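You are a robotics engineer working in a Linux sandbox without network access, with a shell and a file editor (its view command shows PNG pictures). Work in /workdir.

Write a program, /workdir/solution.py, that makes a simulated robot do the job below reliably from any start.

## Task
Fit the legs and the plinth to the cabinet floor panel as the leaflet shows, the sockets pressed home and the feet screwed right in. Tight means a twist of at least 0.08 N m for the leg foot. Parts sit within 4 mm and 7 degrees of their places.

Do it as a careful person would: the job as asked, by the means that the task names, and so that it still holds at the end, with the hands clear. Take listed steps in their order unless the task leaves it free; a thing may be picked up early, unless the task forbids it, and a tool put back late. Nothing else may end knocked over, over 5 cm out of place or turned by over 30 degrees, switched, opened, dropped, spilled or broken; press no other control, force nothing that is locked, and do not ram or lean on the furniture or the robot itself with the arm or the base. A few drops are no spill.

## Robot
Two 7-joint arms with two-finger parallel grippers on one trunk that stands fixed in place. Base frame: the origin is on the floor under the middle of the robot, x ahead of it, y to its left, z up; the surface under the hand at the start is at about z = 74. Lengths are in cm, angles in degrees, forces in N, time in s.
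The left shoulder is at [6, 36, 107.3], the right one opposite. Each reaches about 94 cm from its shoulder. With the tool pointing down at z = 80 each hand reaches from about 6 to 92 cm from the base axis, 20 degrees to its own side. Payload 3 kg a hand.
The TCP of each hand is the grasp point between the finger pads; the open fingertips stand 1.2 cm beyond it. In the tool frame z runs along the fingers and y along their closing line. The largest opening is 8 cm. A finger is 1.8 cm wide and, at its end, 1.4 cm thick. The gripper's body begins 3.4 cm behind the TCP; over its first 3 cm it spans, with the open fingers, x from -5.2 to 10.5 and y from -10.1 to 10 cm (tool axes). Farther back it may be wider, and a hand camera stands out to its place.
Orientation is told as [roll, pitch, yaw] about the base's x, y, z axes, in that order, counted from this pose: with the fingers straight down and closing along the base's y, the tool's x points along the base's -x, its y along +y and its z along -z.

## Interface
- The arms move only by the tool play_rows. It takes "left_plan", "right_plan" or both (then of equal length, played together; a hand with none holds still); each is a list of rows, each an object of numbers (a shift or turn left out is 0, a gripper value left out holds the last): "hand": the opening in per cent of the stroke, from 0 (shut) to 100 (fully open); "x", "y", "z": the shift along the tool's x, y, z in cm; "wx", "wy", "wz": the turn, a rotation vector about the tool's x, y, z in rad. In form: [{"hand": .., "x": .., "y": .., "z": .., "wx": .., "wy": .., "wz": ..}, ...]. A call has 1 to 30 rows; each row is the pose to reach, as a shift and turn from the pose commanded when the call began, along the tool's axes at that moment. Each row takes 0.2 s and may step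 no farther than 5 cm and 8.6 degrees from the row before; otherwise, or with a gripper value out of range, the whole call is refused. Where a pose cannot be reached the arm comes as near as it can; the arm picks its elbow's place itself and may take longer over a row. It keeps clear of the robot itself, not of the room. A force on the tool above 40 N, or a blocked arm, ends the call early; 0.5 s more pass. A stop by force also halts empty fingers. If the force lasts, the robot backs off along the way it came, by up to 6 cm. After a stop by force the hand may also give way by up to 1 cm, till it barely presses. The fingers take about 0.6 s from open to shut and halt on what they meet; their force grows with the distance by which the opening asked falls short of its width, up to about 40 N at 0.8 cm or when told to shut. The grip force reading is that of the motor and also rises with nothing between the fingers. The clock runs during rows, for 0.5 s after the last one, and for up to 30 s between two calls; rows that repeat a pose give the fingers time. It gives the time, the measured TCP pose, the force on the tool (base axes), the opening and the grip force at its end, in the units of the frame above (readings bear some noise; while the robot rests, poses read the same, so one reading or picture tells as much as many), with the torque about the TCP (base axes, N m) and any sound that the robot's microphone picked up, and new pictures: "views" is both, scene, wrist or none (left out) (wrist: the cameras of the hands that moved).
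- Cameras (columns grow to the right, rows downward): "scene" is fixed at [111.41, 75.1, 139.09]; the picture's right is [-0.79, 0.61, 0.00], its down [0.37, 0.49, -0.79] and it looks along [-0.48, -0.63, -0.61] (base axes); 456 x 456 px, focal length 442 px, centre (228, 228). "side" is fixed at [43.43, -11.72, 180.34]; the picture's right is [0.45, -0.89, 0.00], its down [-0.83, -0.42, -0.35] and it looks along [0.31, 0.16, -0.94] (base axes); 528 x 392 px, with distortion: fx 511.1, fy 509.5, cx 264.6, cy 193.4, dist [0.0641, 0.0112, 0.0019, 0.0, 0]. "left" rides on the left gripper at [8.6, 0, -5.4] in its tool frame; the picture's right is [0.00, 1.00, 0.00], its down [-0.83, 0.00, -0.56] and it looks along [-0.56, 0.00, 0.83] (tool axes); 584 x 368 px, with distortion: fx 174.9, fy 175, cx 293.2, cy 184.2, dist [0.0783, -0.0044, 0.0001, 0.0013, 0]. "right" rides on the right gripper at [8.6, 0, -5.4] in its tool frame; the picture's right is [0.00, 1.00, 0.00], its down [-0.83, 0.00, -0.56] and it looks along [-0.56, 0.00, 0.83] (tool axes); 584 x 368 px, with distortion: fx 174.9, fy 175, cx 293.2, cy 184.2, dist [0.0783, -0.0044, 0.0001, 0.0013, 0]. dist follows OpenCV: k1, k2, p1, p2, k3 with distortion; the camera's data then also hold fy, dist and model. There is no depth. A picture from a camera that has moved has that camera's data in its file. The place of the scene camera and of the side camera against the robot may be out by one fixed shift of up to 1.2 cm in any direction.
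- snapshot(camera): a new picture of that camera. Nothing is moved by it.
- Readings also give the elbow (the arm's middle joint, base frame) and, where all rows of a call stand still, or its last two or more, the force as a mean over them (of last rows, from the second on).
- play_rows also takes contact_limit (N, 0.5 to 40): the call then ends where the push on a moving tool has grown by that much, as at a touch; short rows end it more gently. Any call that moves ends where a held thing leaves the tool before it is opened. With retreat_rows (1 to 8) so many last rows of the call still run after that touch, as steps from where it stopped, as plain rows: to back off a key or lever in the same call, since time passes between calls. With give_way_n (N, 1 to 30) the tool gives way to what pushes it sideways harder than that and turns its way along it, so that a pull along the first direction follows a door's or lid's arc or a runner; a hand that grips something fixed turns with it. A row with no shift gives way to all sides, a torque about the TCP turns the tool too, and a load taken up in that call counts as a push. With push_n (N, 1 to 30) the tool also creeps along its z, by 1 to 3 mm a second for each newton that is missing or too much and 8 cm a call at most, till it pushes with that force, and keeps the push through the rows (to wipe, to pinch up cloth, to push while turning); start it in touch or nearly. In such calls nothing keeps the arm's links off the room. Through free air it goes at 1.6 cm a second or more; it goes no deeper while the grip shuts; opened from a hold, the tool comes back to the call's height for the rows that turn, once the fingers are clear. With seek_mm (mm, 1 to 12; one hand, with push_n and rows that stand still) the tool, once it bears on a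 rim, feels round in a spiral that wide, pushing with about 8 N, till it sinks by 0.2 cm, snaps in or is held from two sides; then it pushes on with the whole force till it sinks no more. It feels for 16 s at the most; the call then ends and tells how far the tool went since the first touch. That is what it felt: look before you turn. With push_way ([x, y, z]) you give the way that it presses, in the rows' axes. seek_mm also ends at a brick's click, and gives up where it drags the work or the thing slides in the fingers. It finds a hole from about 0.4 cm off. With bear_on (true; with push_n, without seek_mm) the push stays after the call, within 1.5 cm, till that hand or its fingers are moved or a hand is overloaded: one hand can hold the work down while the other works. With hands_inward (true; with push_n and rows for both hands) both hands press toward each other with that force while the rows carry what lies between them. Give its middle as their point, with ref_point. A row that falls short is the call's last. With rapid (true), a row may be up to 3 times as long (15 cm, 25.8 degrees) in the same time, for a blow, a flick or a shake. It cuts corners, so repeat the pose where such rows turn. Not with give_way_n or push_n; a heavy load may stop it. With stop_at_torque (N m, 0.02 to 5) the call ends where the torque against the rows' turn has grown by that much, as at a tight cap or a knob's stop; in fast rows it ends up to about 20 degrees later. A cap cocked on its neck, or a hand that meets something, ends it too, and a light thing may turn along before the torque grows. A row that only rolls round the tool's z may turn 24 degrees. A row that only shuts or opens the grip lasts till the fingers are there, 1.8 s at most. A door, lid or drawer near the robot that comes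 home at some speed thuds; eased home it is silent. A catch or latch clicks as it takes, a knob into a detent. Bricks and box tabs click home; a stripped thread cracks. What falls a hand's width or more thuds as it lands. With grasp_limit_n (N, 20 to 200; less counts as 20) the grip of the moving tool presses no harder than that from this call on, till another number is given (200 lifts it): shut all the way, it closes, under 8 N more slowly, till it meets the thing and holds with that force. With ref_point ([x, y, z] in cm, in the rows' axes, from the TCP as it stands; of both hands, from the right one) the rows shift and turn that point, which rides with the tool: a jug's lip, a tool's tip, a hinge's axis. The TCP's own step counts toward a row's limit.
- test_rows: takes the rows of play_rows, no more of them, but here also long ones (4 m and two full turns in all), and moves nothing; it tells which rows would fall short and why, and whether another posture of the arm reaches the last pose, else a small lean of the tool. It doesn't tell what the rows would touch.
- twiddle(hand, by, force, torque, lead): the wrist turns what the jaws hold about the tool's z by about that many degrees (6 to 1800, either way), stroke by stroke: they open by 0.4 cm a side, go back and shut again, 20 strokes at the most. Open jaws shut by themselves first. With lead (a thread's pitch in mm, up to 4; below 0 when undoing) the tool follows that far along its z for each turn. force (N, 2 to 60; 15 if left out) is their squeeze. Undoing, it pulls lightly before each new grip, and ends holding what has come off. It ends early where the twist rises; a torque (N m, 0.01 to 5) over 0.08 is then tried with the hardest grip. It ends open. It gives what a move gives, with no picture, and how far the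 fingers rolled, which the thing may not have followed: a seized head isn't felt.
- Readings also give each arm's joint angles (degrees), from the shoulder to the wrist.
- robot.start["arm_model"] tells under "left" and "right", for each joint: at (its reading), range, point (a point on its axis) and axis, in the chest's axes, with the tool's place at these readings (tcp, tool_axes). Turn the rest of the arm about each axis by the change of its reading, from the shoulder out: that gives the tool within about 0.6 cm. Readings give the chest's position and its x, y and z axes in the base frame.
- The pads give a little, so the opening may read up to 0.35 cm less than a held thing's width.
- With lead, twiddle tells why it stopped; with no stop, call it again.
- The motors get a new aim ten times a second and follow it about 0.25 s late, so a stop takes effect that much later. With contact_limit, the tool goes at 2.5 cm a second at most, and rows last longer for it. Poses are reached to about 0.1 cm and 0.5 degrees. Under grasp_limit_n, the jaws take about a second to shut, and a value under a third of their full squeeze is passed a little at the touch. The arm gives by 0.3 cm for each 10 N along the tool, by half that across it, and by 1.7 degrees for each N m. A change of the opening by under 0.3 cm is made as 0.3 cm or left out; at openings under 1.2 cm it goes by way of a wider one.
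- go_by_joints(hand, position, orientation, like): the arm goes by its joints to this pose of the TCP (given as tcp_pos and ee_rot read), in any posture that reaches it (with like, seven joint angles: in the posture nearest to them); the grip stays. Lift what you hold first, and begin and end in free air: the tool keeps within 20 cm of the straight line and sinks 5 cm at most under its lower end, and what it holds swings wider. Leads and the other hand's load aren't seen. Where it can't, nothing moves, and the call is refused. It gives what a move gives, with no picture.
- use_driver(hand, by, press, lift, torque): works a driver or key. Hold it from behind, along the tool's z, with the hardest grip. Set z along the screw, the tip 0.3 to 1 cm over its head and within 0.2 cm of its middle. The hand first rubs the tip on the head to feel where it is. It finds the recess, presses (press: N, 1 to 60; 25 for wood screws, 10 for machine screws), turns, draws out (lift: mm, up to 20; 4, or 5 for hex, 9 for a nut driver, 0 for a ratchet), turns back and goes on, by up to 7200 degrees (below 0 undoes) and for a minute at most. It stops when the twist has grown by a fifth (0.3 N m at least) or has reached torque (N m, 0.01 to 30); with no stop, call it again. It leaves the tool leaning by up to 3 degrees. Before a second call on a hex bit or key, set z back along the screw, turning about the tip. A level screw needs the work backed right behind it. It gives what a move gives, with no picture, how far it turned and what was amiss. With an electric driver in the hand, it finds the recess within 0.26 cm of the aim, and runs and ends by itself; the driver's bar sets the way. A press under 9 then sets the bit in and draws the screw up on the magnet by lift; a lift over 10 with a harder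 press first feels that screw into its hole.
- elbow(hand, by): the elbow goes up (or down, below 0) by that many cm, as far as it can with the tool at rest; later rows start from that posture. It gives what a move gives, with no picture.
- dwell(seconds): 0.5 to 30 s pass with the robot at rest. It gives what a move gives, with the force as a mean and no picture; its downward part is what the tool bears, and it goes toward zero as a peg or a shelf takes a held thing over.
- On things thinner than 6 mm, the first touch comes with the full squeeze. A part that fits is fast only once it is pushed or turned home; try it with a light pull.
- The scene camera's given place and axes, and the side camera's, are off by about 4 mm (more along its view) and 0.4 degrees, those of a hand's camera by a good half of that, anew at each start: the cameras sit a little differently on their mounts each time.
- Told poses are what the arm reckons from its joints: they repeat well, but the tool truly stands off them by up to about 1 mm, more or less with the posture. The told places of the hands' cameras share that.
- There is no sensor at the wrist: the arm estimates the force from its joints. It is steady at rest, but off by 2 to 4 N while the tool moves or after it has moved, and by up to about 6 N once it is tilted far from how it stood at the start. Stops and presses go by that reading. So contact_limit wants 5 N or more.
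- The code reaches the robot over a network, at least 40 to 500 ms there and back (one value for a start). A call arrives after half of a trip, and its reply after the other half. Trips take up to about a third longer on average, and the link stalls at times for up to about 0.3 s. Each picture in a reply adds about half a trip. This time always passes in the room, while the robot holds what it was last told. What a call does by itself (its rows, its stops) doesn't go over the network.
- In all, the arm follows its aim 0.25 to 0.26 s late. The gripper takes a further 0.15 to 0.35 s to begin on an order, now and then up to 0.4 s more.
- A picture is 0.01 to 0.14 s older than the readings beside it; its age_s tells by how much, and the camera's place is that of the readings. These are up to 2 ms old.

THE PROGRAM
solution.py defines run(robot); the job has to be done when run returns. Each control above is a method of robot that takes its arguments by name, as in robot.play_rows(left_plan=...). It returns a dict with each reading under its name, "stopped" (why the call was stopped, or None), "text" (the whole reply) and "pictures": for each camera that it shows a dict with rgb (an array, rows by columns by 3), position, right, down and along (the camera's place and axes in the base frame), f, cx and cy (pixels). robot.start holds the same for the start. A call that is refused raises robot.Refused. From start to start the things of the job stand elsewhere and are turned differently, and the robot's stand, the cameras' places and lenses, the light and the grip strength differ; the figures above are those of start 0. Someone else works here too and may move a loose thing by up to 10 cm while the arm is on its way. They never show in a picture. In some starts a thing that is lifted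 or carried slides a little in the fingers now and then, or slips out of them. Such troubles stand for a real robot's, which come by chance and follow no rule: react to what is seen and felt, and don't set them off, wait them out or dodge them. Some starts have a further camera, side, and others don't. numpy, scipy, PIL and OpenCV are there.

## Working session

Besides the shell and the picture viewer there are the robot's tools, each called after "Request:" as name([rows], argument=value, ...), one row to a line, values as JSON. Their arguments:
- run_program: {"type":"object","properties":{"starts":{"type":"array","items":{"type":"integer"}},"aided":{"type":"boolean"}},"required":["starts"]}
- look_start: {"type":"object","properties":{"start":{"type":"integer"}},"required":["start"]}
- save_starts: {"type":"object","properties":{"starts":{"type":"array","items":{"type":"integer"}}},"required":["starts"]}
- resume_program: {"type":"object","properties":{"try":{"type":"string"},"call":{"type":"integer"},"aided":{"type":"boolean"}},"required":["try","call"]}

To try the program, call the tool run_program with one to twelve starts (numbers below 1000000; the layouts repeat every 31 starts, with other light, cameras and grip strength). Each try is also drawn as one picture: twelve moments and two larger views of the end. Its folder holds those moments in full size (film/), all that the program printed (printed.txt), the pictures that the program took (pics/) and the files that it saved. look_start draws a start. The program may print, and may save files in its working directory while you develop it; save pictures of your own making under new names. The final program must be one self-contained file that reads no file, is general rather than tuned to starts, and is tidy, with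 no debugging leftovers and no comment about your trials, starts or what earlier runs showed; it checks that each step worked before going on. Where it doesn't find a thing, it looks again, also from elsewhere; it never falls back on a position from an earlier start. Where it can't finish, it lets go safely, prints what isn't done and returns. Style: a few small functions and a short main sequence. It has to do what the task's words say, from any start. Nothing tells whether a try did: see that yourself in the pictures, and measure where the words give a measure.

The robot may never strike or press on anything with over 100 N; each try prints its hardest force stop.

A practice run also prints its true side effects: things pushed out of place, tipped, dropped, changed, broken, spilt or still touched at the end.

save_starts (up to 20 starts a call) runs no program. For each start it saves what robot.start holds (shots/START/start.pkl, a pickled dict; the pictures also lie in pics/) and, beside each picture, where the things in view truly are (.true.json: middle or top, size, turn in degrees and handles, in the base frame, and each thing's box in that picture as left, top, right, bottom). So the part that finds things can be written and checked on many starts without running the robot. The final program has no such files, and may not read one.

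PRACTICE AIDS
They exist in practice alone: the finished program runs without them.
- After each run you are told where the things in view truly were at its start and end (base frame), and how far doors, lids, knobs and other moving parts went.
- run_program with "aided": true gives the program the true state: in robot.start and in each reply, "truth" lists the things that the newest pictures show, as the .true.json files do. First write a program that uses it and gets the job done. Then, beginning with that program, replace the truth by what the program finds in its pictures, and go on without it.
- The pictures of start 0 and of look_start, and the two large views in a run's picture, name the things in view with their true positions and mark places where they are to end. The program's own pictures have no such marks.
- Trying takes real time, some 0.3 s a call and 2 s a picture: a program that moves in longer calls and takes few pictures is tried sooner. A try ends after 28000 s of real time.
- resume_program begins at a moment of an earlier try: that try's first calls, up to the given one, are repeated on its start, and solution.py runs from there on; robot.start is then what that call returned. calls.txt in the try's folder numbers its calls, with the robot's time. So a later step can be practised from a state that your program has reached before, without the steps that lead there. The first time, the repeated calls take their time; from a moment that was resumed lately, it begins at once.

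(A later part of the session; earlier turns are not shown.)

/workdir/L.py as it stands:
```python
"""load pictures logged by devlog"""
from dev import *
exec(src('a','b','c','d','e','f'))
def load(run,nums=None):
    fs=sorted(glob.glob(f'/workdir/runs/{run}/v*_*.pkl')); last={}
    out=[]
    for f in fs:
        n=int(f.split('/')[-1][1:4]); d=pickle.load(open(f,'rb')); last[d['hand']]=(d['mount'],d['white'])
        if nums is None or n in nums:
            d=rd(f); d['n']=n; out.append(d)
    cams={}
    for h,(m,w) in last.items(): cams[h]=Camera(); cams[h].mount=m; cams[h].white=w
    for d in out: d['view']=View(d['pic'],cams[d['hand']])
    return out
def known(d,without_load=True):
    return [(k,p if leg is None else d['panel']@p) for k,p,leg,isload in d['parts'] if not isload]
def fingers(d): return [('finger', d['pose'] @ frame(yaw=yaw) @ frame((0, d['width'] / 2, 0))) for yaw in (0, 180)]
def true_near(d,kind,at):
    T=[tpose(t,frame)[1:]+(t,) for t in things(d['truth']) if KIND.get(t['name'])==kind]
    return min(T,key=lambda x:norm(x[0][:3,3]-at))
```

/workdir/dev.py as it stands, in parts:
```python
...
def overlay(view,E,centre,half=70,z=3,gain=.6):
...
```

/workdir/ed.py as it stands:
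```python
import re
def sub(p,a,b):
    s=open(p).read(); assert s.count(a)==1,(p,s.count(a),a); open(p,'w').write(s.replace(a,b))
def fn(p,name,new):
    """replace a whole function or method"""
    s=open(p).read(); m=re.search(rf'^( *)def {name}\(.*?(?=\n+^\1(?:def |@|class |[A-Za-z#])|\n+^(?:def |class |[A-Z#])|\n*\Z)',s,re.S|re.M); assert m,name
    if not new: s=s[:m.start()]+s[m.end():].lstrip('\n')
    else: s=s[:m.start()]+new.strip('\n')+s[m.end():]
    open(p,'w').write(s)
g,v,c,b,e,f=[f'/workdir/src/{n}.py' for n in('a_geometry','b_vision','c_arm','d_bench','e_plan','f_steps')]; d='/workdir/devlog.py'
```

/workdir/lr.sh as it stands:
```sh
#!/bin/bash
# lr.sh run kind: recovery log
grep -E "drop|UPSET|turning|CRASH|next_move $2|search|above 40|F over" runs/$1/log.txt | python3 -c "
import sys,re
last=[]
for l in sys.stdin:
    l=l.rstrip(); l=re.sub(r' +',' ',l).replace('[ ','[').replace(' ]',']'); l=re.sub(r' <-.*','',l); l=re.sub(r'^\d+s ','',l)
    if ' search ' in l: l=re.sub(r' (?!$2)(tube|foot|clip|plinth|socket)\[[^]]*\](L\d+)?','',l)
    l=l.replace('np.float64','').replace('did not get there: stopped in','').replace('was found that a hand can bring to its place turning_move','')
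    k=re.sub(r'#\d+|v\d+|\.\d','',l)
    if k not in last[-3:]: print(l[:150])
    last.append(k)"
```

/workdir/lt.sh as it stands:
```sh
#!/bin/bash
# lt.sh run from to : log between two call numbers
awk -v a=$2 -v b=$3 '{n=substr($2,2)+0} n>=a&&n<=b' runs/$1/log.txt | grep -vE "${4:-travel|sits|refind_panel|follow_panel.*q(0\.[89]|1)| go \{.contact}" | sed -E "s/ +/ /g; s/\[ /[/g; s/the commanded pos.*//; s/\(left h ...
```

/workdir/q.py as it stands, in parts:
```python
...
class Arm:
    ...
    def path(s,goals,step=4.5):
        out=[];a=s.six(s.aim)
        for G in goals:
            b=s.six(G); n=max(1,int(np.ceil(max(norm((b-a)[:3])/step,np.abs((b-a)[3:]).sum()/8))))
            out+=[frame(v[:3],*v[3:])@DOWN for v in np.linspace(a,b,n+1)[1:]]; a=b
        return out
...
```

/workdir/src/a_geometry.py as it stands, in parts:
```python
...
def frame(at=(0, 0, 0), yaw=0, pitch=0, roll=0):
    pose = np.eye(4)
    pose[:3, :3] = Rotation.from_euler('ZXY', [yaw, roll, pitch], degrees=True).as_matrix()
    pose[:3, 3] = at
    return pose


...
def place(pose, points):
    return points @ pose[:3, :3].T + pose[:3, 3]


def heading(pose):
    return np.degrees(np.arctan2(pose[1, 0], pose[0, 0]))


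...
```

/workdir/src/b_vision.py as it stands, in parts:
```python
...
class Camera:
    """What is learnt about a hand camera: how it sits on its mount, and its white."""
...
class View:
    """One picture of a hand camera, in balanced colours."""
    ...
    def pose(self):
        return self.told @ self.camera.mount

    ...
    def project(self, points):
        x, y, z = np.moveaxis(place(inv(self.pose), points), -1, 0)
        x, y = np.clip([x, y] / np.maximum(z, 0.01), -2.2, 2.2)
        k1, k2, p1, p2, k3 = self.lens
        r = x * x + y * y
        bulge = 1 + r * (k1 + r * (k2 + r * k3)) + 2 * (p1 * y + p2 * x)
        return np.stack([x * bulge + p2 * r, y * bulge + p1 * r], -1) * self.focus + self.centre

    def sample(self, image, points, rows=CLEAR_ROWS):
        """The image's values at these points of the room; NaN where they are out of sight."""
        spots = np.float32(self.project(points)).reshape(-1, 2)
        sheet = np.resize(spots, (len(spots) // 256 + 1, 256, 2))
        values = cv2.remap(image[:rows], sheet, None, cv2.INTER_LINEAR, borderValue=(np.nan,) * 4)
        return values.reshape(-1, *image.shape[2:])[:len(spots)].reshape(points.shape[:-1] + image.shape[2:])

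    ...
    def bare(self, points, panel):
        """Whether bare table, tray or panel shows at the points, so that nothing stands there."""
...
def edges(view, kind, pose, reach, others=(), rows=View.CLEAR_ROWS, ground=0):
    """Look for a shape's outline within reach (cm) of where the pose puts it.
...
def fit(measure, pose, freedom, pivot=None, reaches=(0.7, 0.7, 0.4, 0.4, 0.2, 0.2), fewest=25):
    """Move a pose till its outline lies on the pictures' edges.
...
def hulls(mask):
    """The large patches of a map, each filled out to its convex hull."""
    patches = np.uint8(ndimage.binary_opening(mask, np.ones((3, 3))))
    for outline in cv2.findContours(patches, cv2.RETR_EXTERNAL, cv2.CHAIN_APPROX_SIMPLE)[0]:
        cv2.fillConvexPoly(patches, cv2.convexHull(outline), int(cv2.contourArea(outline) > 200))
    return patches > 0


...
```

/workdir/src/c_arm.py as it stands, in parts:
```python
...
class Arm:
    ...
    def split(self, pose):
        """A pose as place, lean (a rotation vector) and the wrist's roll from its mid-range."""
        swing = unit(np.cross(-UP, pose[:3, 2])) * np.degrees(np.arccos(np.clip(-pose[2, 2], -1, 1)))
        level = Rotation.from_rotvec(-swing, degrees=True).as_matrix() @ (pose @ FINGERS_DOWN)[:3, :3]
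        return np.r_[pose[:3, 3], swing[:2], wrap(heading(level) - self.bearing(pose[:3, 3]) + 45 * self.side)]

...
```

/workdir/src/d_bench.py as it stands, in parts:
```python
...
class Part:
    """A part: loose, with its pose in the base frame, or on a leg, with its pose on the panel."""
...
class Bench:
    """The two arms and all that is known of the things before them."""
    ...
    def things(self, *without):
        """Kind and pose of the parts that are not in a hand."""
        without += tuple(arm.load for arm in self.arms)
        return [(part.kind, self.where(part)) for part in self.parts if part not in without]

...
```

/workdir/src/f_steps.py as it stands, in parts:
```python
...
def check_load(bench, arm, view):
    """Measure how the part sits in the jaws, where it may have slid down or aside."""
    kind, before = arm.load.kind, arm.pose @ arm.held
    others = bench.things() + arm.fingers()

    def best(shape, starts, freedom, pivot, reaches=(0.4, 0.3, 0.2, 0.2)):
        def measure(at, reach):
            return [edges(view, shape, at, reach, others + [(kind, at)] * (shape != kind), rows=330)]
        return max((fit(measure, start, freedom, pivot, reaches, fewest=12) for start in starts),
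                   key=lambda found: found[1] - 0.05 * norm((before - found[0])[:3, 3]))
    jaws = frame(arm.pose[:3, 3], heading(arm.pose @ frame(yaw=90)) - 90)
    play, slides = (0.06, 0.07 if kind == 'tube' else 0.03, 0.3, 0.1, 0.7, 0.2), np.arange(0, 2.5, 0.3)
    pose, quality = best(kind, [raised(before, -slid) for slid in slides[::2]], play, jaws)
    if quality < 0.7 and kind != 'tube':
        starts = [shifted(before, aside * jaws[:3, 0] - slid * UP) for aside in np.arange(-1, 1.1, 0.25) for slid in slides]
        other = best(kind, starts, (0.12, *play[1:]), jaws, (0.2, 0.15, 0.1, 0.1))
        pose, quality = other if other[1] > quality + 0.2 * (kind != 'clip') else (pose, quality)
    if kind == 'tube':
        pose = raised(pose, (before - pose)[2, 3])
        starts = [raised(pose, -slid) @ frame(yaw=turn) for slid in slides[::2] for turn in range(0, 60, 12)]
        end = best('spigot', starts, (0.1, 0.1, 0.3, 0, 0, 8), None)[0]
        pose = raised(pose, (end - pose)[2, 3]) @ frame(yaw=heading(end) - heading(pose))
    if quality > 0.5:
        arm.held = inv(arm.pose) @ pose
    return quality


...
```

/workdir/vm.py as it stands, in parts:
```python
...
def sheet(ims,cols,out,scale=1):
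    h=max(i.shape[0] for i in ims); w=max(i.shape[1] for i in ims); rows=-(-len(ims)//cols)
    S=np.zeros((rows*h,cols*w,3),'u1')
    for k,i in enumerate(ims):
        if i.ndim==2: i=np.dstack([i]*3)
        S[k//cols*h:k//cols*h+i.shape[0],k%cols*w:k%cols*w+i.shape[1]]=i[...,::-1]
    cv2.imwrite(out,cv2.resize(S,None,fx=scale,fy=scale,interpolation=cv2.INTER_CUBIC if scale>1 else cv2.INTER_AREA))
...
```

```bash
cd /workdir; ./lr.sh 034_start379 'tube' | grep -vE "search.*missing 0" | cut -c1-130 | head -n 14; echo; ./lt.sh 034_start378 363 440 | grep -vE "^#4(0|1|2)" | cut -c1-150 | head -40
```

```text
#209 UPSET a socket did not go into its place put_on
#284 next_move tube [82.25 -16.12 74.37] -> leg 2 right tilt 0 cost 2.1
#297 UPSET the right hand  row 13 (right hand): the held thing left the tool must_go
#341 next_move tube [83.21 -22.06 74.37] -> leg 1 right tilt 0 cost 2.1
#367 next_move tube [73.89 0.55 76.2] -> leg 0 left tilt 0 cost 0.0
#389 next_move tube [84.2 -27.98 74.] -> leg 1 right tilt 0 cost 0.0
#420 next_move tube [81.27 -10.18 74.38] -> leg 2 right tilt 0 cost 0.6
#443 turning_move none
#455 turning_move right pick lean 0 grip (0.5, (3.5)) to [63.3 -42.7 73.95] over 0 lean 0
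#470 UPSET a tube lay badly and had to be turned over fit_parts
#512 next_move tube [63.34 -42.72 74.] -> leg 2 right tilt 0 cost 0.1
#535 turning_move none
#547 turning_move right pick lean 0 grip (0.5, (3.5)) to [63.3 -42.7 73.95] over 0 lean 0
#562 UPSET a tube lay badly and had to be turned over fit_parts

#363 search v88 missing 0 foot[74.6 -15.8 76.1] foot[65.7 -13.9 76.1] foot[75.9 -35.1 75.8] plinth[74.5 48.2 83.7] foot[66.4 -33.9 75.8
#363 next_move clip [77.53 29.26 76.4 ] -> leg 0 left tilt 0 cost 0.5
#365 sight v89 moved 0.02 err[-0.12 -0.03 0. ] yaw-0.7 lean0.0/0
#367 sight v90 moved 0.03 err[-0.14 -0. 0. ] yaw-0.0 lean0.0/0
#370 grip {} [78.31, 29.35, 77.87] F [-0.3, 1.4, 2.5] w 5.76 
#373 check_load v91 clip q0.61 w5.76 err[0.14 -0.87 -0.56] yaw0.1 lean0.3/0
#377 sink h11.44 off[0.06 0.01]
#378 press {p8, 'seek_mm': 6} [76.35, 20.49, 89.33] F [-1.9, 3.8, 8.3] w 5.76 {'the left tool went since the first touch': [0.53, -0.08
#378 feel_way h11.51
#380 sink h11.45 off[0.59 -0.19]
#381 press {p10, 'give_way_n': 3} [76.44, 20.44, 89.21] F [-0.7, 2.1, 9.3] w 5.76 
#384 grip {} [76.37, 20.42, 89.13] F [0.2, 2.1, -0.7] w 7.16 
#390 inspect False clip 0 
#390 UPSET a clip does not sit in its place put_on
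#431 grip {} [65.69, -13.74, 77.77] F [-0.1, 1.9, -1.6] w 5.26 
#432 drop foot 8 11 [72.68 11.24 95.69]
#433 go {} [74.82, 19.53, 96.31] F [0.3, 0.4, 0.7] w 6.26 {'heard': 'thud'}
#434 grip {} [74.85, 19.53, 96.28] F [0.4, 1.5, 0.5] w 0.0 
#436 UPSET a foot has slipped out of the jaws line_up
#437 grip {} [75.02, 19.53, 95.68] F [-1.6, 1.6, -0.4] w 1.4 
```

```bash
cd /workdir; grep -hE " sits v[0-9]+ clip" runs/034_start378/log.txt | cut -c1-60 | tr '\n' ';'; echo; for k in socket tube clip foot plinth; do echo -n "$k fitted q: "; grep -hE " sits v[0-9]+ $k [0-3] " runs/03[0-4]*/log.txt | sed -E 's/.* q([0-9.]+) .*/\1/' | sort -n | awk '{a[NR]=$1} END{print NR,a[1],a[2],a[3],a[int(NR*.05)+1],a[int(NR*.1)+1],a[int(NR*.25)+1],a[int(NR/2)]}'; done; echo -n "check_load clip: "; grep -hE "check_load v[0-9]+ clip" runs/0[23]*/log.txt | sed -E 's/.* q([0-9.]+) w[0-9.]+ err(\[.*\]).*/\1\2/; s/ +/ /g' | sort -n | head -12 | tr '\n' ' '; python3 - <<'E'
from L import *
ims=[]
for run,n in (('034_start378',91),('034_start378',70),('034_start375',106)):
    ds=[d for d in load(run,range(n-12,n+12)) if d['load']=='clip' and d['tag']=='line_up']
    if not ds: continue
    d=min(ds,key=lambda d:abs(d['n']-n)); v=d['view']; p=d['pose']@d['held']; T=true_near(d,'clip',p[:3,3])[0]; print(d['n'],p[:3,3]-T[:3,3])
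    ims.append(overlay(v,[edges(v,'clip',T,.2,known(d)+fingers(d),rows=330)],p[:3,3],half=70,z=2,gain=.7))
sheet(ims,3,'o.png',1.2)
E
```

```text
532s #304 sits v69 clip 1 q0.86 err[-0.06 -0.05  0.01] yaw-0;620s #349 sits v84 clip 1 q0.62 err[-0.   -0.04  0.  ] yaw-0;715s #386 sits v92 clip 0 q0.36 err[-4.96 -6.17  3.4 ] yaw-1;722s #390 sits v94 clip 0 q0.39 err[-4.94 -6.16  3.4 ] yaw-1;784s #420 sits v106 clip 1 q0.58 err[-0.03 -0.04  0.  ] yaw-;784s #420 sits v106 clip 0 q0.35 err[-4.94 -6.15  3.4 ] yaw-;886s #468 sits v121 clip 1 q0.60 err[-0.02 -0.03  0.  ] yaw-;886s #468 sits v121 clip 0 q0.34 err[-4.93 -6.13  3.4 ] yaw-;1156s #578 sits v151 clip 1 q0.60 err[-0.01 -0.02  0.  ] yaw;1156s #578 sits v151 clip 0 q0.33 err[-4.92 -6.13  3.4 ] yaw;
socket fitted q: 531 0.77 0.77 0.78 0.84 0.85 0.87 0.89
tube fitted q: 442 0.36 0.51 0.59 0.69 0.73 0.82 0.86
clip fitted q: 88 0.33 0.34 0.35 0.39 0.55 0.58 0.60
foot fitted q: 119 0.20 0.48 0.52 0.66 0.71 0.78 0.87
plinth fitted q: 6 0.83 0.84 0.88 0.83 0.83 0.84 0.88
check_load clip: 0.25[ 0.06 0.65 -0.13] 0.28[0.01 0.59 0. ] 0.33[0.06 0.46 0.04] 0.34[ 0.1 0.62 -0.03] 0.36[ 0.11 0.55 -0.05] 0.37[-0. 0.51 -0.1 ] 0.41[ 0.02 -0.13 -0.05] 0.44[-0.02 0.28 -0.03] 0.47[ 0.04 -0.1 -0. ] 0.48[ 0.06 0.57 -0.04] 0.52[-0. 0.07 0.02] 0.55[-0.04 -0.21 0.03] 91 [ 0.03  0.12 -0.  ]
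68 [0.04 0.04 0.03]
```

View /workdir/o.png

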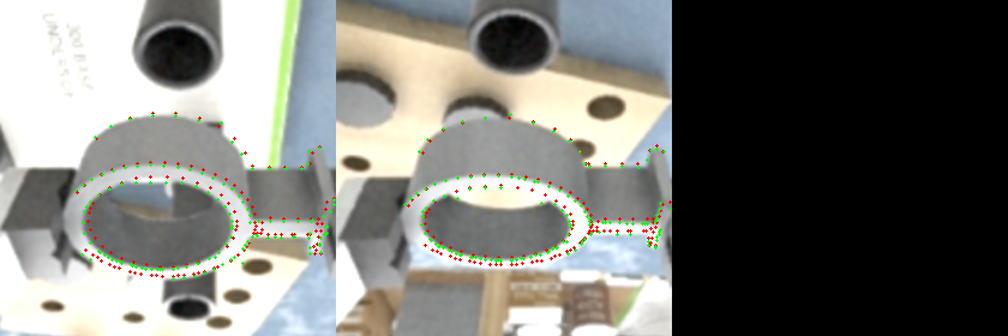

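```bash
cd /workdir; cat > h61.py <<'E'
"""check_load on all logged pictures of a held kind"""
from h11 import *
import multiprocessing as mp,os
kind=sys.argv[1]
class A: pass
def job(f):
    run=f.split('/')[1]; d=rd(f)
    if d['load']!=kind or not things(d['truth']): return
    cam=Camera(); cam.mount,cam.white=d['mount'],d['white']; v=View(d['pic'],cam)
    arm=A(); arm.pose,arm.held,arm.load=d['pose'],d['held'],Part(kind,None); arm.fingers=lambda:fingers(d); B=A(); B.things=lambda:known(d)
    p=arm.pose@arm.held
    try: T=true_near(d,kind,p[:3,3])[2]
    except ValueError: return
    c=lambda p:place(p,np.array(MID[kind],float))-T['centre']
    if norm(c(p))>3 or d['width']<1: return
    q=check_load(B,arm,v); return run,f.split('/')[-1][:4],round(float(q),2),c(p),c(arm.pose@arm.held)
if __name__=='__main__':
    if not os.path.exists('held.pkl') or len(sys.argv)>2: pickle.dump([(f,pickle.load(open(f,'rb'))['load']) for f in sorted(glob.glob('runs/0[2-9]*/v*_line_up.pkl')) if f>'runs/024'],open('held.pkl','wb'))
    F=[f for f,k in pickle.load(open('held.pkl','rb')) if k==kind]
    with mp.Pool(2) as p: R=[r for r in p.map(job,F,4) if r]
    E=np.array([norm(r[4][:2]) for r in R]); print(len(R),'xy err 50/90/100',np.percentile(E,[50,90,100]),'q 0/10/50',np.percentile([r[2] for r in R],[0,10,50]))
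    for r in R:
        if norm(r[4][:2])>.22 or abs(r[4][2])>.3 or norm(r[3])>.45: print(*r)
E
OMP_NUM_THREADS=1 timeout 500 python3 h61.py clip new
```

```text
multiprocessing.pool.RemoteTraceback: 
"""
Traceback (most recent call last):
  File "/workdir/h61.py", line 12, in job
    try: T=true_near(d,kind,p[:3,3])[2]
           ~~~~~~~~~~~~~~~~~~~~~~~~~^^^
IndexError: tuple index out of range
"""

The above exception was the direct cause of the following exception:

Traceback (most recent call last):
  File "/workdir/h61.py", line 20, in <module>
    with mp.Pool(2) as p: R=[r for r in p.map(job,F,4) if r]
                                        ~~~~~^^^^^^^^^
IndexError: tuple index out of range
```

```bash
cd /workdir; sed -i 's/p\[:3,3\])\[2\]/p[:3,3])[1]/' h61.py; OMP_NUM_THREADS=1 timeout 500 python3 h61.py clip 2>&1 | tail -20
```

```text
74 xy err 50/90/100 [0.11 0.26 0.88] q 0/10/50 [0.46 0.61 0.75]
024_start13 v064 0.75 [ 0.04 -0.24  0.08] [ 0.05 -0.23  0.03]
024_start19 v080 0.89 [ 0.1   0.62 -0.03] [0.02 0.12 0.07]
024_start19 v081 0.87 [ 0.11  0.55 -0.05] [ 0.05  0.05 -0.  ]
024_start19 v082 0.85 [0.06 0.46 0.04] [0.02 0.15 0.09]
027_start316 v064 0.69 [ 0.08 -0.29 -0.06] [ 0.11 -0.51 -0.37]
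027_start316 v065 0.61 [ 0.11 -0.59 -0.26] [ 0.11 -0.57 -0.27]
027_start316 v066 0.69 [ 0.17 -0.64 -0.23] [ 0.15 -0.38 -0.22]
027_start325 v062 0.73 [ 0.04  0.25 -0.01] [0.01 0.22 0.09]
028_start328 v085 0.69 [-0.02 -0.08 -0.03] [-0.02 -0.27  0.03]
029_start335 v060 0.73 [-0.04 -0.26  0.05] [-0.07 -0.25  0.03]
029_start336 v064 0.77 [-0.03  0.05 -0.01] [-0.02  0.22 -0.04]
031_start374 v072 0.61 [ 0.08  0.13 -0.07] [ 0.07  0.38 -0.36]
031_start381 v072 0.75 [0.06 0.24 0.02] [0.06 0.23 0.11]
031_start395 v104 0.84 [-0.01 -0.44 -0.1 ] [-0.03  0.05  0.01]
032_start379 v068 0.64 [ 0.04  0.02 -0.02] [ 0.03 -0.49 -0.32]
034_start378 v091 0.61 [ 0.03  0.12 -0.01] [ 0.14 -0.87 -0.56]
034_start383 v123 0.84 [-0.   -0.06 -0.04] [ 0.01 -0.3   0.08]
```

```bash
cd /workdir; for k in socket foot tube; do echo == $k; OMP_NUM_THREADS=1 timeout 190 python3 h61.py $k 2>&1 | sed -E 's/_start/_/; s/ +/ /g' | tail -16; done
```

```text
== socket
220 xy err 50/90/100 [0.09 0.19 0.39] q 0/10/50 [0.29 0.61 0.84]
024_10 v032 0.9 [ 0. 0.01 -0.13] [ 0.01 -0.23 -0.09]
024_10 v052 0.57 [ 0.13 -0.21 -0.3 ] [ 0.09 -0.2 -0.23]
026_8 v087 0.9 [ 0.04 0.21 -0.01] [ 0.03 -0.23 -0.01]
027_311 v068 0.95 [0.01 0.19 0.16] [ 0. -0.29 0.03]
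028_328 v032 0.91 [-0.07 0.01 0.08] [-0.04 -0.26 0.01]
028_331 v020 0.88 [ 0.05 0.02 -0.03] [ 0.26 -0.01 -0.12]
028_331 v028 0.91 [ 0.03 -0.12 -0.05] [ 0.25 -0.13 -0.18]
028_331 v032 0.86 [-0. 0.07 0.01] [-0.03 -0.39 -0.04]
029_337 v028 0.83 [ 0.16 0.14 -0.14] [ 0.18 0.14 -0.01]
030_337 v048 0.86 [-0.03 0.25 -0.09] [-0.02 0.22 0.01]
032_372 v033 0.51 [-0.01 0.22 -0.03] [ 0.03 -0.28 -0.03]
034_379 v037 0.29 [-0.03 0.23 -0.05] [-0.03 0.23 -0.05]
034_379 v040 0.3 [-0.02 0.25 0.04] [-0.02 0.25 0.04]
034_379 v041 0.66 [-0.04 0.56 -0.04] [-0.02 -0.19 -0.07]
== foot
024_19 v111 0.48 [-0.01 -0.12 0.32] [-0.01 -0.12 0.32]
024_3 v080 0.43 [ 0.06 -0.17 0.39] [ 0.06 -0.17 0.39]
027_314 v088 0.74 [ 0.23 0.07 -0.08] [0.22 0.07 0.05]
027_316 v086 0.6 [-0.53 -0.22 -0.12] [ 0.08 0.21 -0.14]
027_316 v087 0.41 [-0.53 -0.32 -0.09] [-0.53 -0.32 -0.09]
028_330 v102 0.69 [ 0.78 0.41 -0.06] [ 0.35 0.12 -0.38]
028_331 v072 0.9 [-0.02 -0.18 0.03] [ 0.21 -0.27 -0.22]
028_332 v072 0.68 [-0.04 0.1 0.77] [-0.03 0.09 -0.06]
028_333 v070 0.9 [-0.01 0. -0.03] [ 0.22 -0.05 -0.12]
029_338 v082 0.68 [ 0.01 -0.13 0.49] [ 0. -0.13 -0.03]
034_378 v128 0.77 [-0.25 -0.22 0.28] [-0.46 -0.37 0.24]
034_378 v131 0.77 [-0.45 -0.42 0.19] [-0.45 -0.42 0.2 ]
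034_378 v132 0.78 [-0.51 -0.43 0.28] [-0.51 -0.42 0.26]
034_378 v135 0.58 [-0.48 -0.35 0.28] [-0.48 -0.35 0.23]
034_378 v136 0.55 [-0.52 -0.49 0.07] [-0.51 -0.48 0.14]
034_378 v139 0.47 [-0.49 -0.35 0.2 ] [-0.49 -0.35 0.2 ]
== tube
030_340 v060 0.71 [ 0.02 -0.02 1.84] [0.07 0.06 0.06]
030_340 v061 0.84 [-0.01 0.08 1.85] [0.01 0.14 0.09]
031_381 v058 0.71 [-0.05 -0. -0.06] [-0.04 0.01 -0.56]
031_389 v041 0.66 [0.06 0.11 2.78] [0.1 0.07 0.33]
031_389 v042 0.79 [0.11 0.1 2.75] [0.15 0.04 0.28]
034_372 v047 0.36 [ 0.17 -0.19 -0.34] [ 0.17 -0.19 -0.34]
034_372 v048 0.74 [ 0.1 0.01 -0.32] [ 0.12 -0.03 -0.35]
034_375 v051 0.69 [-0.02 0.09 -0.39] [-0.01 0.13 -0.37]
034_375 v052 0.78 [ 0.02 0.06 -0.37] [ 0.02 0.1 -0.41]
034_378 v051 0.41 [ 0.09 -0.24 -0.04] [ 0.09 -0.24 -0.04]
034_378 v058 0.71 [ 0.03 0.03 -0.46] [-0.01 0.03 -0.45]
034_379 v094 0.68 [ 0.1 -0.05 -0.39] [ 0.12 -0.04 -0.35]
034_379 v095 0.8 [ 0.05 -0.04 -0.38] [ 0.08 -0.06 -0.36]
034_383 v041 0.83 [ 0.03 -0.06 -0.39] [ 0.07 -0.07 -0.36]
034_383 v042 0.72 [ 0.01 -0.11 -0.39] [ 0.04 -0.11 -0.36]
034_392 v051 0.42 [ 0.08 -0.11 -0.38] [ 0.08 -0.11 -0.38]
```

```bash
cd /workdir; cat > h62.py <<'E'
from h11 import *
class A: pass
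ims=[]
for run,n in (('034_start378',91),('032_start379',68),('031_start374',72)):
    d=load(run,[n])[0]; v=d['view']; arm=A(); arm.pose,arm.held,arm.load=d['pose'],d['held'],Part('clip',None); arm.fingers=lambda:fingers(d); B=A(); B.things=lambda:known(d)
    p=arm.pose@arm.held; jaws=frame(arm.pose[:3,3],heading(arm.pose@frame(yaw=90))-90); O=known(d)+fingers(d)
    p1,q1=fit(lambda at,r:[edges(v,'clip',at,r,O,rows=330)],p,(.1,.03,.03,.1,.7,.2),jaws,(.3,.2,.1,.1),fewest=12)
    q=check_load(B,arm,v); p2=arm.pose@arm.held; print(q1,(p1-p)[:3,3],q,(p2-p)[:3,3])
    for P in (p1,p2):
        E=edges(v,'clip',P,.1,O,rows=330); im=overlay(v,[],place(p,np.array([.8,0,.7])),half=62,z=3,gain=.45); x0=(v.project(place(p,np.array([.8,0,.7])))-62).astype(int)
        for a,o,px,s in zip(v.project(E[0]),*E[2:]): cv2.circle(im,tuple(((a-x0)*3).round().astype(int)),1,(0,255,0) if s>.5 and abs(o)<.04+.6*px else (255,0,0),-1)
        ims.append(im[50:330])
sheet([ims[i] for i in (0,2,4,1,3,5)],3,'o.png',1)
E
python3 h62.py
```

```text
0.44040698 [ 0.   -0.06  0.01] 0.6055612 [ 0.1  -0.99 -0.55]
0.4774424 [-0.01 -0.06  0.01] 0.63770664 [-0.   -0.51 -0.3 ]
0.5867052 [-0.01 -0.04 -0.  ] 0.6098698 [-0.01  0.25 -0.29]
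```

View /workdir/o.png

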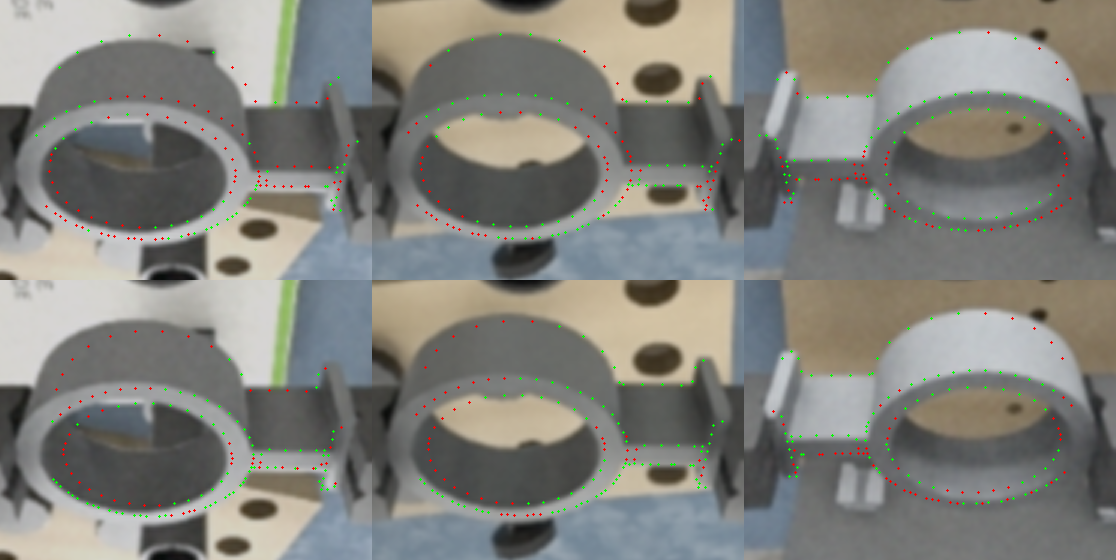

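```bash
cd /workdir; cp src/f_steps.py /tmp/f.bak; try(){ cp /tmp/f.bak src/f_steps.py; python3 - "$1" "$2" <<'E'
from ed import *
import sys
sub(f,"(0.06, 0.07 if kind == 'tube' else 0.03, 0.3, 0.1, 0.7, 0.2)",sys.argv[1]); sub(f,"found[1] - 0.05 * norm","found[1] - %s * norm"%sys.argv[2])
E
echo "== $1 $2"; for k in $3; do OMP_NUM_THREADS=1 python3 h61.py $k 2>&1 | sed -E 's/_start/_/; s/ +/ /g' | awk 'NR==1{print} NR>1{n++} END{print n" listed"}' | tr '\n' ' '; echo; done; }
try "(0.06, 0.1, 0.3, 0.1, 0.7, 0.2)" 0.05 "clip socket"; try "(0.06, 0.1, 0.1, 0.1, 0.7, 0.2)" 0.15 "clip socket"; cp /tmp/f.bak src/f_steps.py
```

```text
== (0.06, 0.1, 0.3, 0.1, 0.7, 0.2) 0.05
74 xy err 50/90/100 [0.09 0.22 0.6 ] q 0/10/50 [0.52 0.68 0.76] 12 listed 
220 xy err 50/90/100 [0.1 0.19 0.37] q 0/10/50 [0.3 0.71 0.88] 18 listed 
== (0.06, 0.1, 0.1, 0.1, 0.7, 0.2) 0.15
74 xy err 50/90/100 [0.1 0.21 0.6 ] q 0/10/50 [0.52 0.69 0.76] 10 listed 
220 xy err 50/90/100 [0.1 0.2 0.37] q 0/10/50 [0.28 0.72 0.88] 17 listed 
```

```bash
cd /workdir; python3 - <<'E'
from ed import *
sub(f,"(0.06, 0.07 if kind == 'tube' else 0.03, 0.3, 0.1, 0.7, 0.2)","(0.06, 0.1, 0.15, 0.1, 0.7, 0.2)"); sub(f,"found[1] - 0.05 * norm","found[1] - 0.1 * norm")
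E
for k in clip foot tube; do OMP_NUM_THREADS=1 python3 h61.py $k 2>&1 | sed -E 's/_start/_/; s/ +/ /g' | grep -vE "^034_378 v13|-0\.3[0-9]\]$"; done
python3 - <<'E'
from h11 import *
ims=[]
for run in ('034_start378','034_start379','034_start372'):
    ds=load(run,range(1,19)); views=[d['view'] for d in ds[:17]]; cells=Bench.MAP.points[...,0,:]; panel=ds[-1]['panel']
    blue=np.array([v.sample(v.blue/(v.light+.4),cells) for v in views]); past=((blue>-.1)&[v.bare(cells,panel) for v in views]).any(0)
    n=(blue<-.2).sum(0); m=(n>0)&~past
    ims.append(np.dstack([m*255,hulls(m&(n>2))*90+(m&(n>1))*80+(m&(n>2))*80,past*120]).astype('u1')[20:180,60:380])
sheet(ims,3,'o.png',1.2)
E
```

```text
74 xy err 50/90/100 [0.1 0.21 0.6 ] q 0/10/50 [0.52 0.68 0.75]
024_13 v064 0.75 [ 0.04 -0.24 0.08] [ 0.06 -0.24 0.03]
024_19 v080 0.89 [ 0.1 0.62 -0.03] [0.03 0.1 0.06]
024_19 v081 0.89 [ 0.11 0.55 -0.05] [0.07 0.05 0. ]
024_19 v082 0.89 [0.06 0.46 0.04] [0.04 0.13 0.09]
027_316 v065 0.66 [ 0.11 -0.59 -0.26] [ 0.16 -0.57 -0.27]
027_316 v066 0.68 [ 0.17 -0.64 -0.23] [ 0.14 -0.38 -0.22]
028_334 v060 0.86 [-0.02 0.3 -0.01] [-0.06 0.24 0.08]
029_335 v060 0.73 [-0.04 -0.26 0.05] [-0.08 -0.25 0.03]
031_381 v072 0.75 [0.06 0.24 0.02] [0.07 0.24 0.09]
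031_395 v104 0.85 [-0.01 -0.44 -0.1 ] [-0.06 0.02 0. ]
136 xy err 50/90/100 [0.09 0.21 0.84] q 0/10/50 [0.33 0.56 0.78]
024_13 v080 0.59 [ 0.07 -0.23 0.13] [ 0.45 0.1 -0.45]
027_314 v088 0.71 [ 0.23 0.07 -0.08] [0.23 0.06 0.04]
027_316 v086 0.57 [-0.53 -0.22 -0.12] [ 0.08 0.21 -0.13]
027_316 v087 0.44 [-0.53 -0.32 -0.09] [-0.53 -0.32 -0.09]
028_331 v072 0.94 [-0.02 -0.18 0.03] [ 0.22 -0.27 -0.24]
028_332 v072 0.58 [-0.04 0.1 0.77] [-0.06 0.07 0.13]
029_338 v082 0.73 [ 0.01 -0.13 0.49] [-0.01 -0.1 -0.06]
034_378 v128 0.73 [-0.25 -0.22 0.28] [-0.46 -0.37 0.25]
479 xy err 50/90/100 [0.1 0.22 0.81] q 0/10/50 [0.06 0.7 0.9 ]
024_13 v045 0.9 [ 0.41 0.05 -0.02] [ 0.29 0.17 -0.03]
024_13 v046 0.98 [ 0.27 0.09 -0.07] [ 0.22 0.14 -0.05]
024_13 v051 0.87 [ 0.13 0.24 -0.12] [ 0.16 0.2 -0.12]
024_16 v040 0.95 [ 0.21 0.15 -0.09] [ 0.16 0.17 -0.08]
024_16 v050 0.96 [0.21 0.2 0.01] [ 0.15 0.17 -0.06]
024_19 v057 1.0 [ 0.2 0.14 -0.06] [ 0.14 0.19 -0.05]
024_19 v065 0.06 [ 0.11 -0.21 -0.19] [ 0.11 -0.21 -0.19]
024_19 v075 0.93 [0.19 0.03 1.88] [0.15 0.09 0.05]
024_19 v076 0.91 [0.21 0.03 1.81] [ 0.14 0.08 -0.03]
024_3 v055 0.73 [0.1 0.13 0. ] [ 0.03 0.17 -0.62]
027_314 v058 0.69 [ 0.11 0.22 -0.01] [0.07 0.24 0.06]
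027_314 v065 0.85 [ 0.15 0.18 -0.04] [ 0.16 0.18 -0.01]
027_321 v052 0.98 [0.24 0.13 0.02] [0.17 0.16 0.04]
028_328 v059 0.94 [0.25 0.16 0.01] [0.26 0.12 0. ]
028_328 v062 0.94 [0.27 0.2 0.01] [0.28 0.17 0.06]
028_328 v067 0.81 [0.19 0.17 0.13] [0.17 0.14 0.05]
028_328 v071 0.98 [ 0.14 -0.03 1.65] [0.1 0.03 0.31]
028_328 v072 0.95 [0.12 0.02 1.65] [ 0.13 0.01 -0.07]
028_334 v046 0.94 [0.19 0.16 0.04] [0.12 0.19 0.01]
028_334 v051 0.99 [0.14 0.2 0.03] [0.07 0.23 0.01]
029_336 v045 0.85 [ 0.19 0.14 -0.01] [0.08 0.24 0.05]
029_336 v046 0.85 [0.16 0.27 0.08] [0.1 0.3 0.11]
029_336 v050 0.95 [0.15 0.23 0.07] [0.12 0.25 0.08]
029_336 v051 0.98 [0.17 0.24 0.05] [0.14 0.23 0.02]
029_337 v060 0.47 [ 0.55 0.59 -0.65] [ 0.55 0.59 -0.65]
029_337 v063 0.51 [ 0.51 0.6 -0.79] [ 0.54 0.57 -0.76]
029_337 v064 0.72 [ 0.4 0.39 -0.38] [ 0.36 0.36 -0.41]
029_337 v067 0.52 [ 0.41 0.48 -0.51] [ 0.37 0.46 -0.6 ]
029_339 v060 0.99 [-0.06 0.26 0.02] [-0.05 0.25 0.03]
029_340 v040 0.84 [0.53 0.27 0.15] [ 0.49 0.3 -0.04]
029_340 v043 0.62 [0.5 0.27 0.17] [ 0.46 0.35 -0.06]
029_340 v044 0.79 [ 0.6 0.38 -0.25] [ 0.55 0.41 -0.3 ]
029_340 v048 0.7 [ 0.59 0.56 -0.32] [ 0.57 0.54 -0.47]
029_340 v051 0.67 [ 0.59 0.54 -0.33] [ 0.58 0.52 -0.51]
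029_340 v054 0.68 [ 0.56 0.52 -0.49] [ 0.52 0.51 -0.5 ]
029_340 v057 0.65 [ 0.41 0.5 -0.61] [ 0.41 0.48 -0.5 ]
029_340 v060 0.74 [ 0.55 0.49 -0.5 ] [ 0.52 0.49 -0.48]
029_340 v079 0.9 [0.31 0.21 0.11] [0.21 0.28 0.06]
029_340 v082 0.92 [0.25 0.3 0.07] [0.2 0.31 0.02]
029_340 v083 0.9 [0.27 0.34 0.04] [ 0.22 0.34 -0.06]
029_340 v086 0.89 [0.36 0.37 0.09] [ 0.33 0.33 -0.02]
029_340 v087 0.89 [ 0.28 0.34 -0.09] [ 0.25 0.33 -0.13]
029_340 v090 0.88 [ 0.37 0.32 -0.13] [ 0.31 0.32 -0.16]
029_340 v093 0.84 [ 0.34 0.33 -0.03] [ 0.3 0.31 -0.11]
029_340 v096 0.95 [ 0.35 0.3 -0.11] [ 0.29 0.32 -0.13]
029_340 v127 0.86 [0.16 0.27 0. ] [0.11 0.27 0.04]
029_340 v128 0.72 [ 0.23 0.24 -0.01] [0.15 0.25 0.02]
029_340 v129 0.77 [ 0.37 0.13 -0.02] [ 0.31 0.14 -0.1 ]
029_340 v130 0.63 [ 0.36 0.12 -0.1 ] [ 0.3 0.17 -0.18]
030_2 v090 0.92 [ 0.15 -0.14 1.22] [ 0.13 -0.07 0.06]
030_2 v091 0.84 [ 0.05 -0. 1.2 ] [ 0.12 -0.04 0. ]
030_337 v105 0.9 [ 0.11 -0.08 1.45] [ 0.09 -0.02 0.17]
030_337 v106 0.83 [ 0.05 -0.03 1.5 ] [ 0.02 -0.01 0.24]
030_340 v060 0.55 [ 0.02 -0.02 1.84] [0.03 0.06 0.12]
030_340 v061 0.69 [-0.01 0.08 1.85] [0.02 0.14 0.09]
031_381 v058 0.71 [-0.05 -0. -0.06] [-0.04 0.01 -0.56]
031_389 v041 0.68 [0.06 0.11 2.78] [0.1 0.07 0.33]
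031_389 v042 0.63 [0.11 0.1 2.75] [0.16 0.05 0.28]
034_375 v052 0.79 [ 0.02 0.06 -0.37] [ 0.02 0.1 -0.42]
034_378 v058 0.67 [ 0.03 0.03 -0.46] [-0.01 0.05 -0.44]
```

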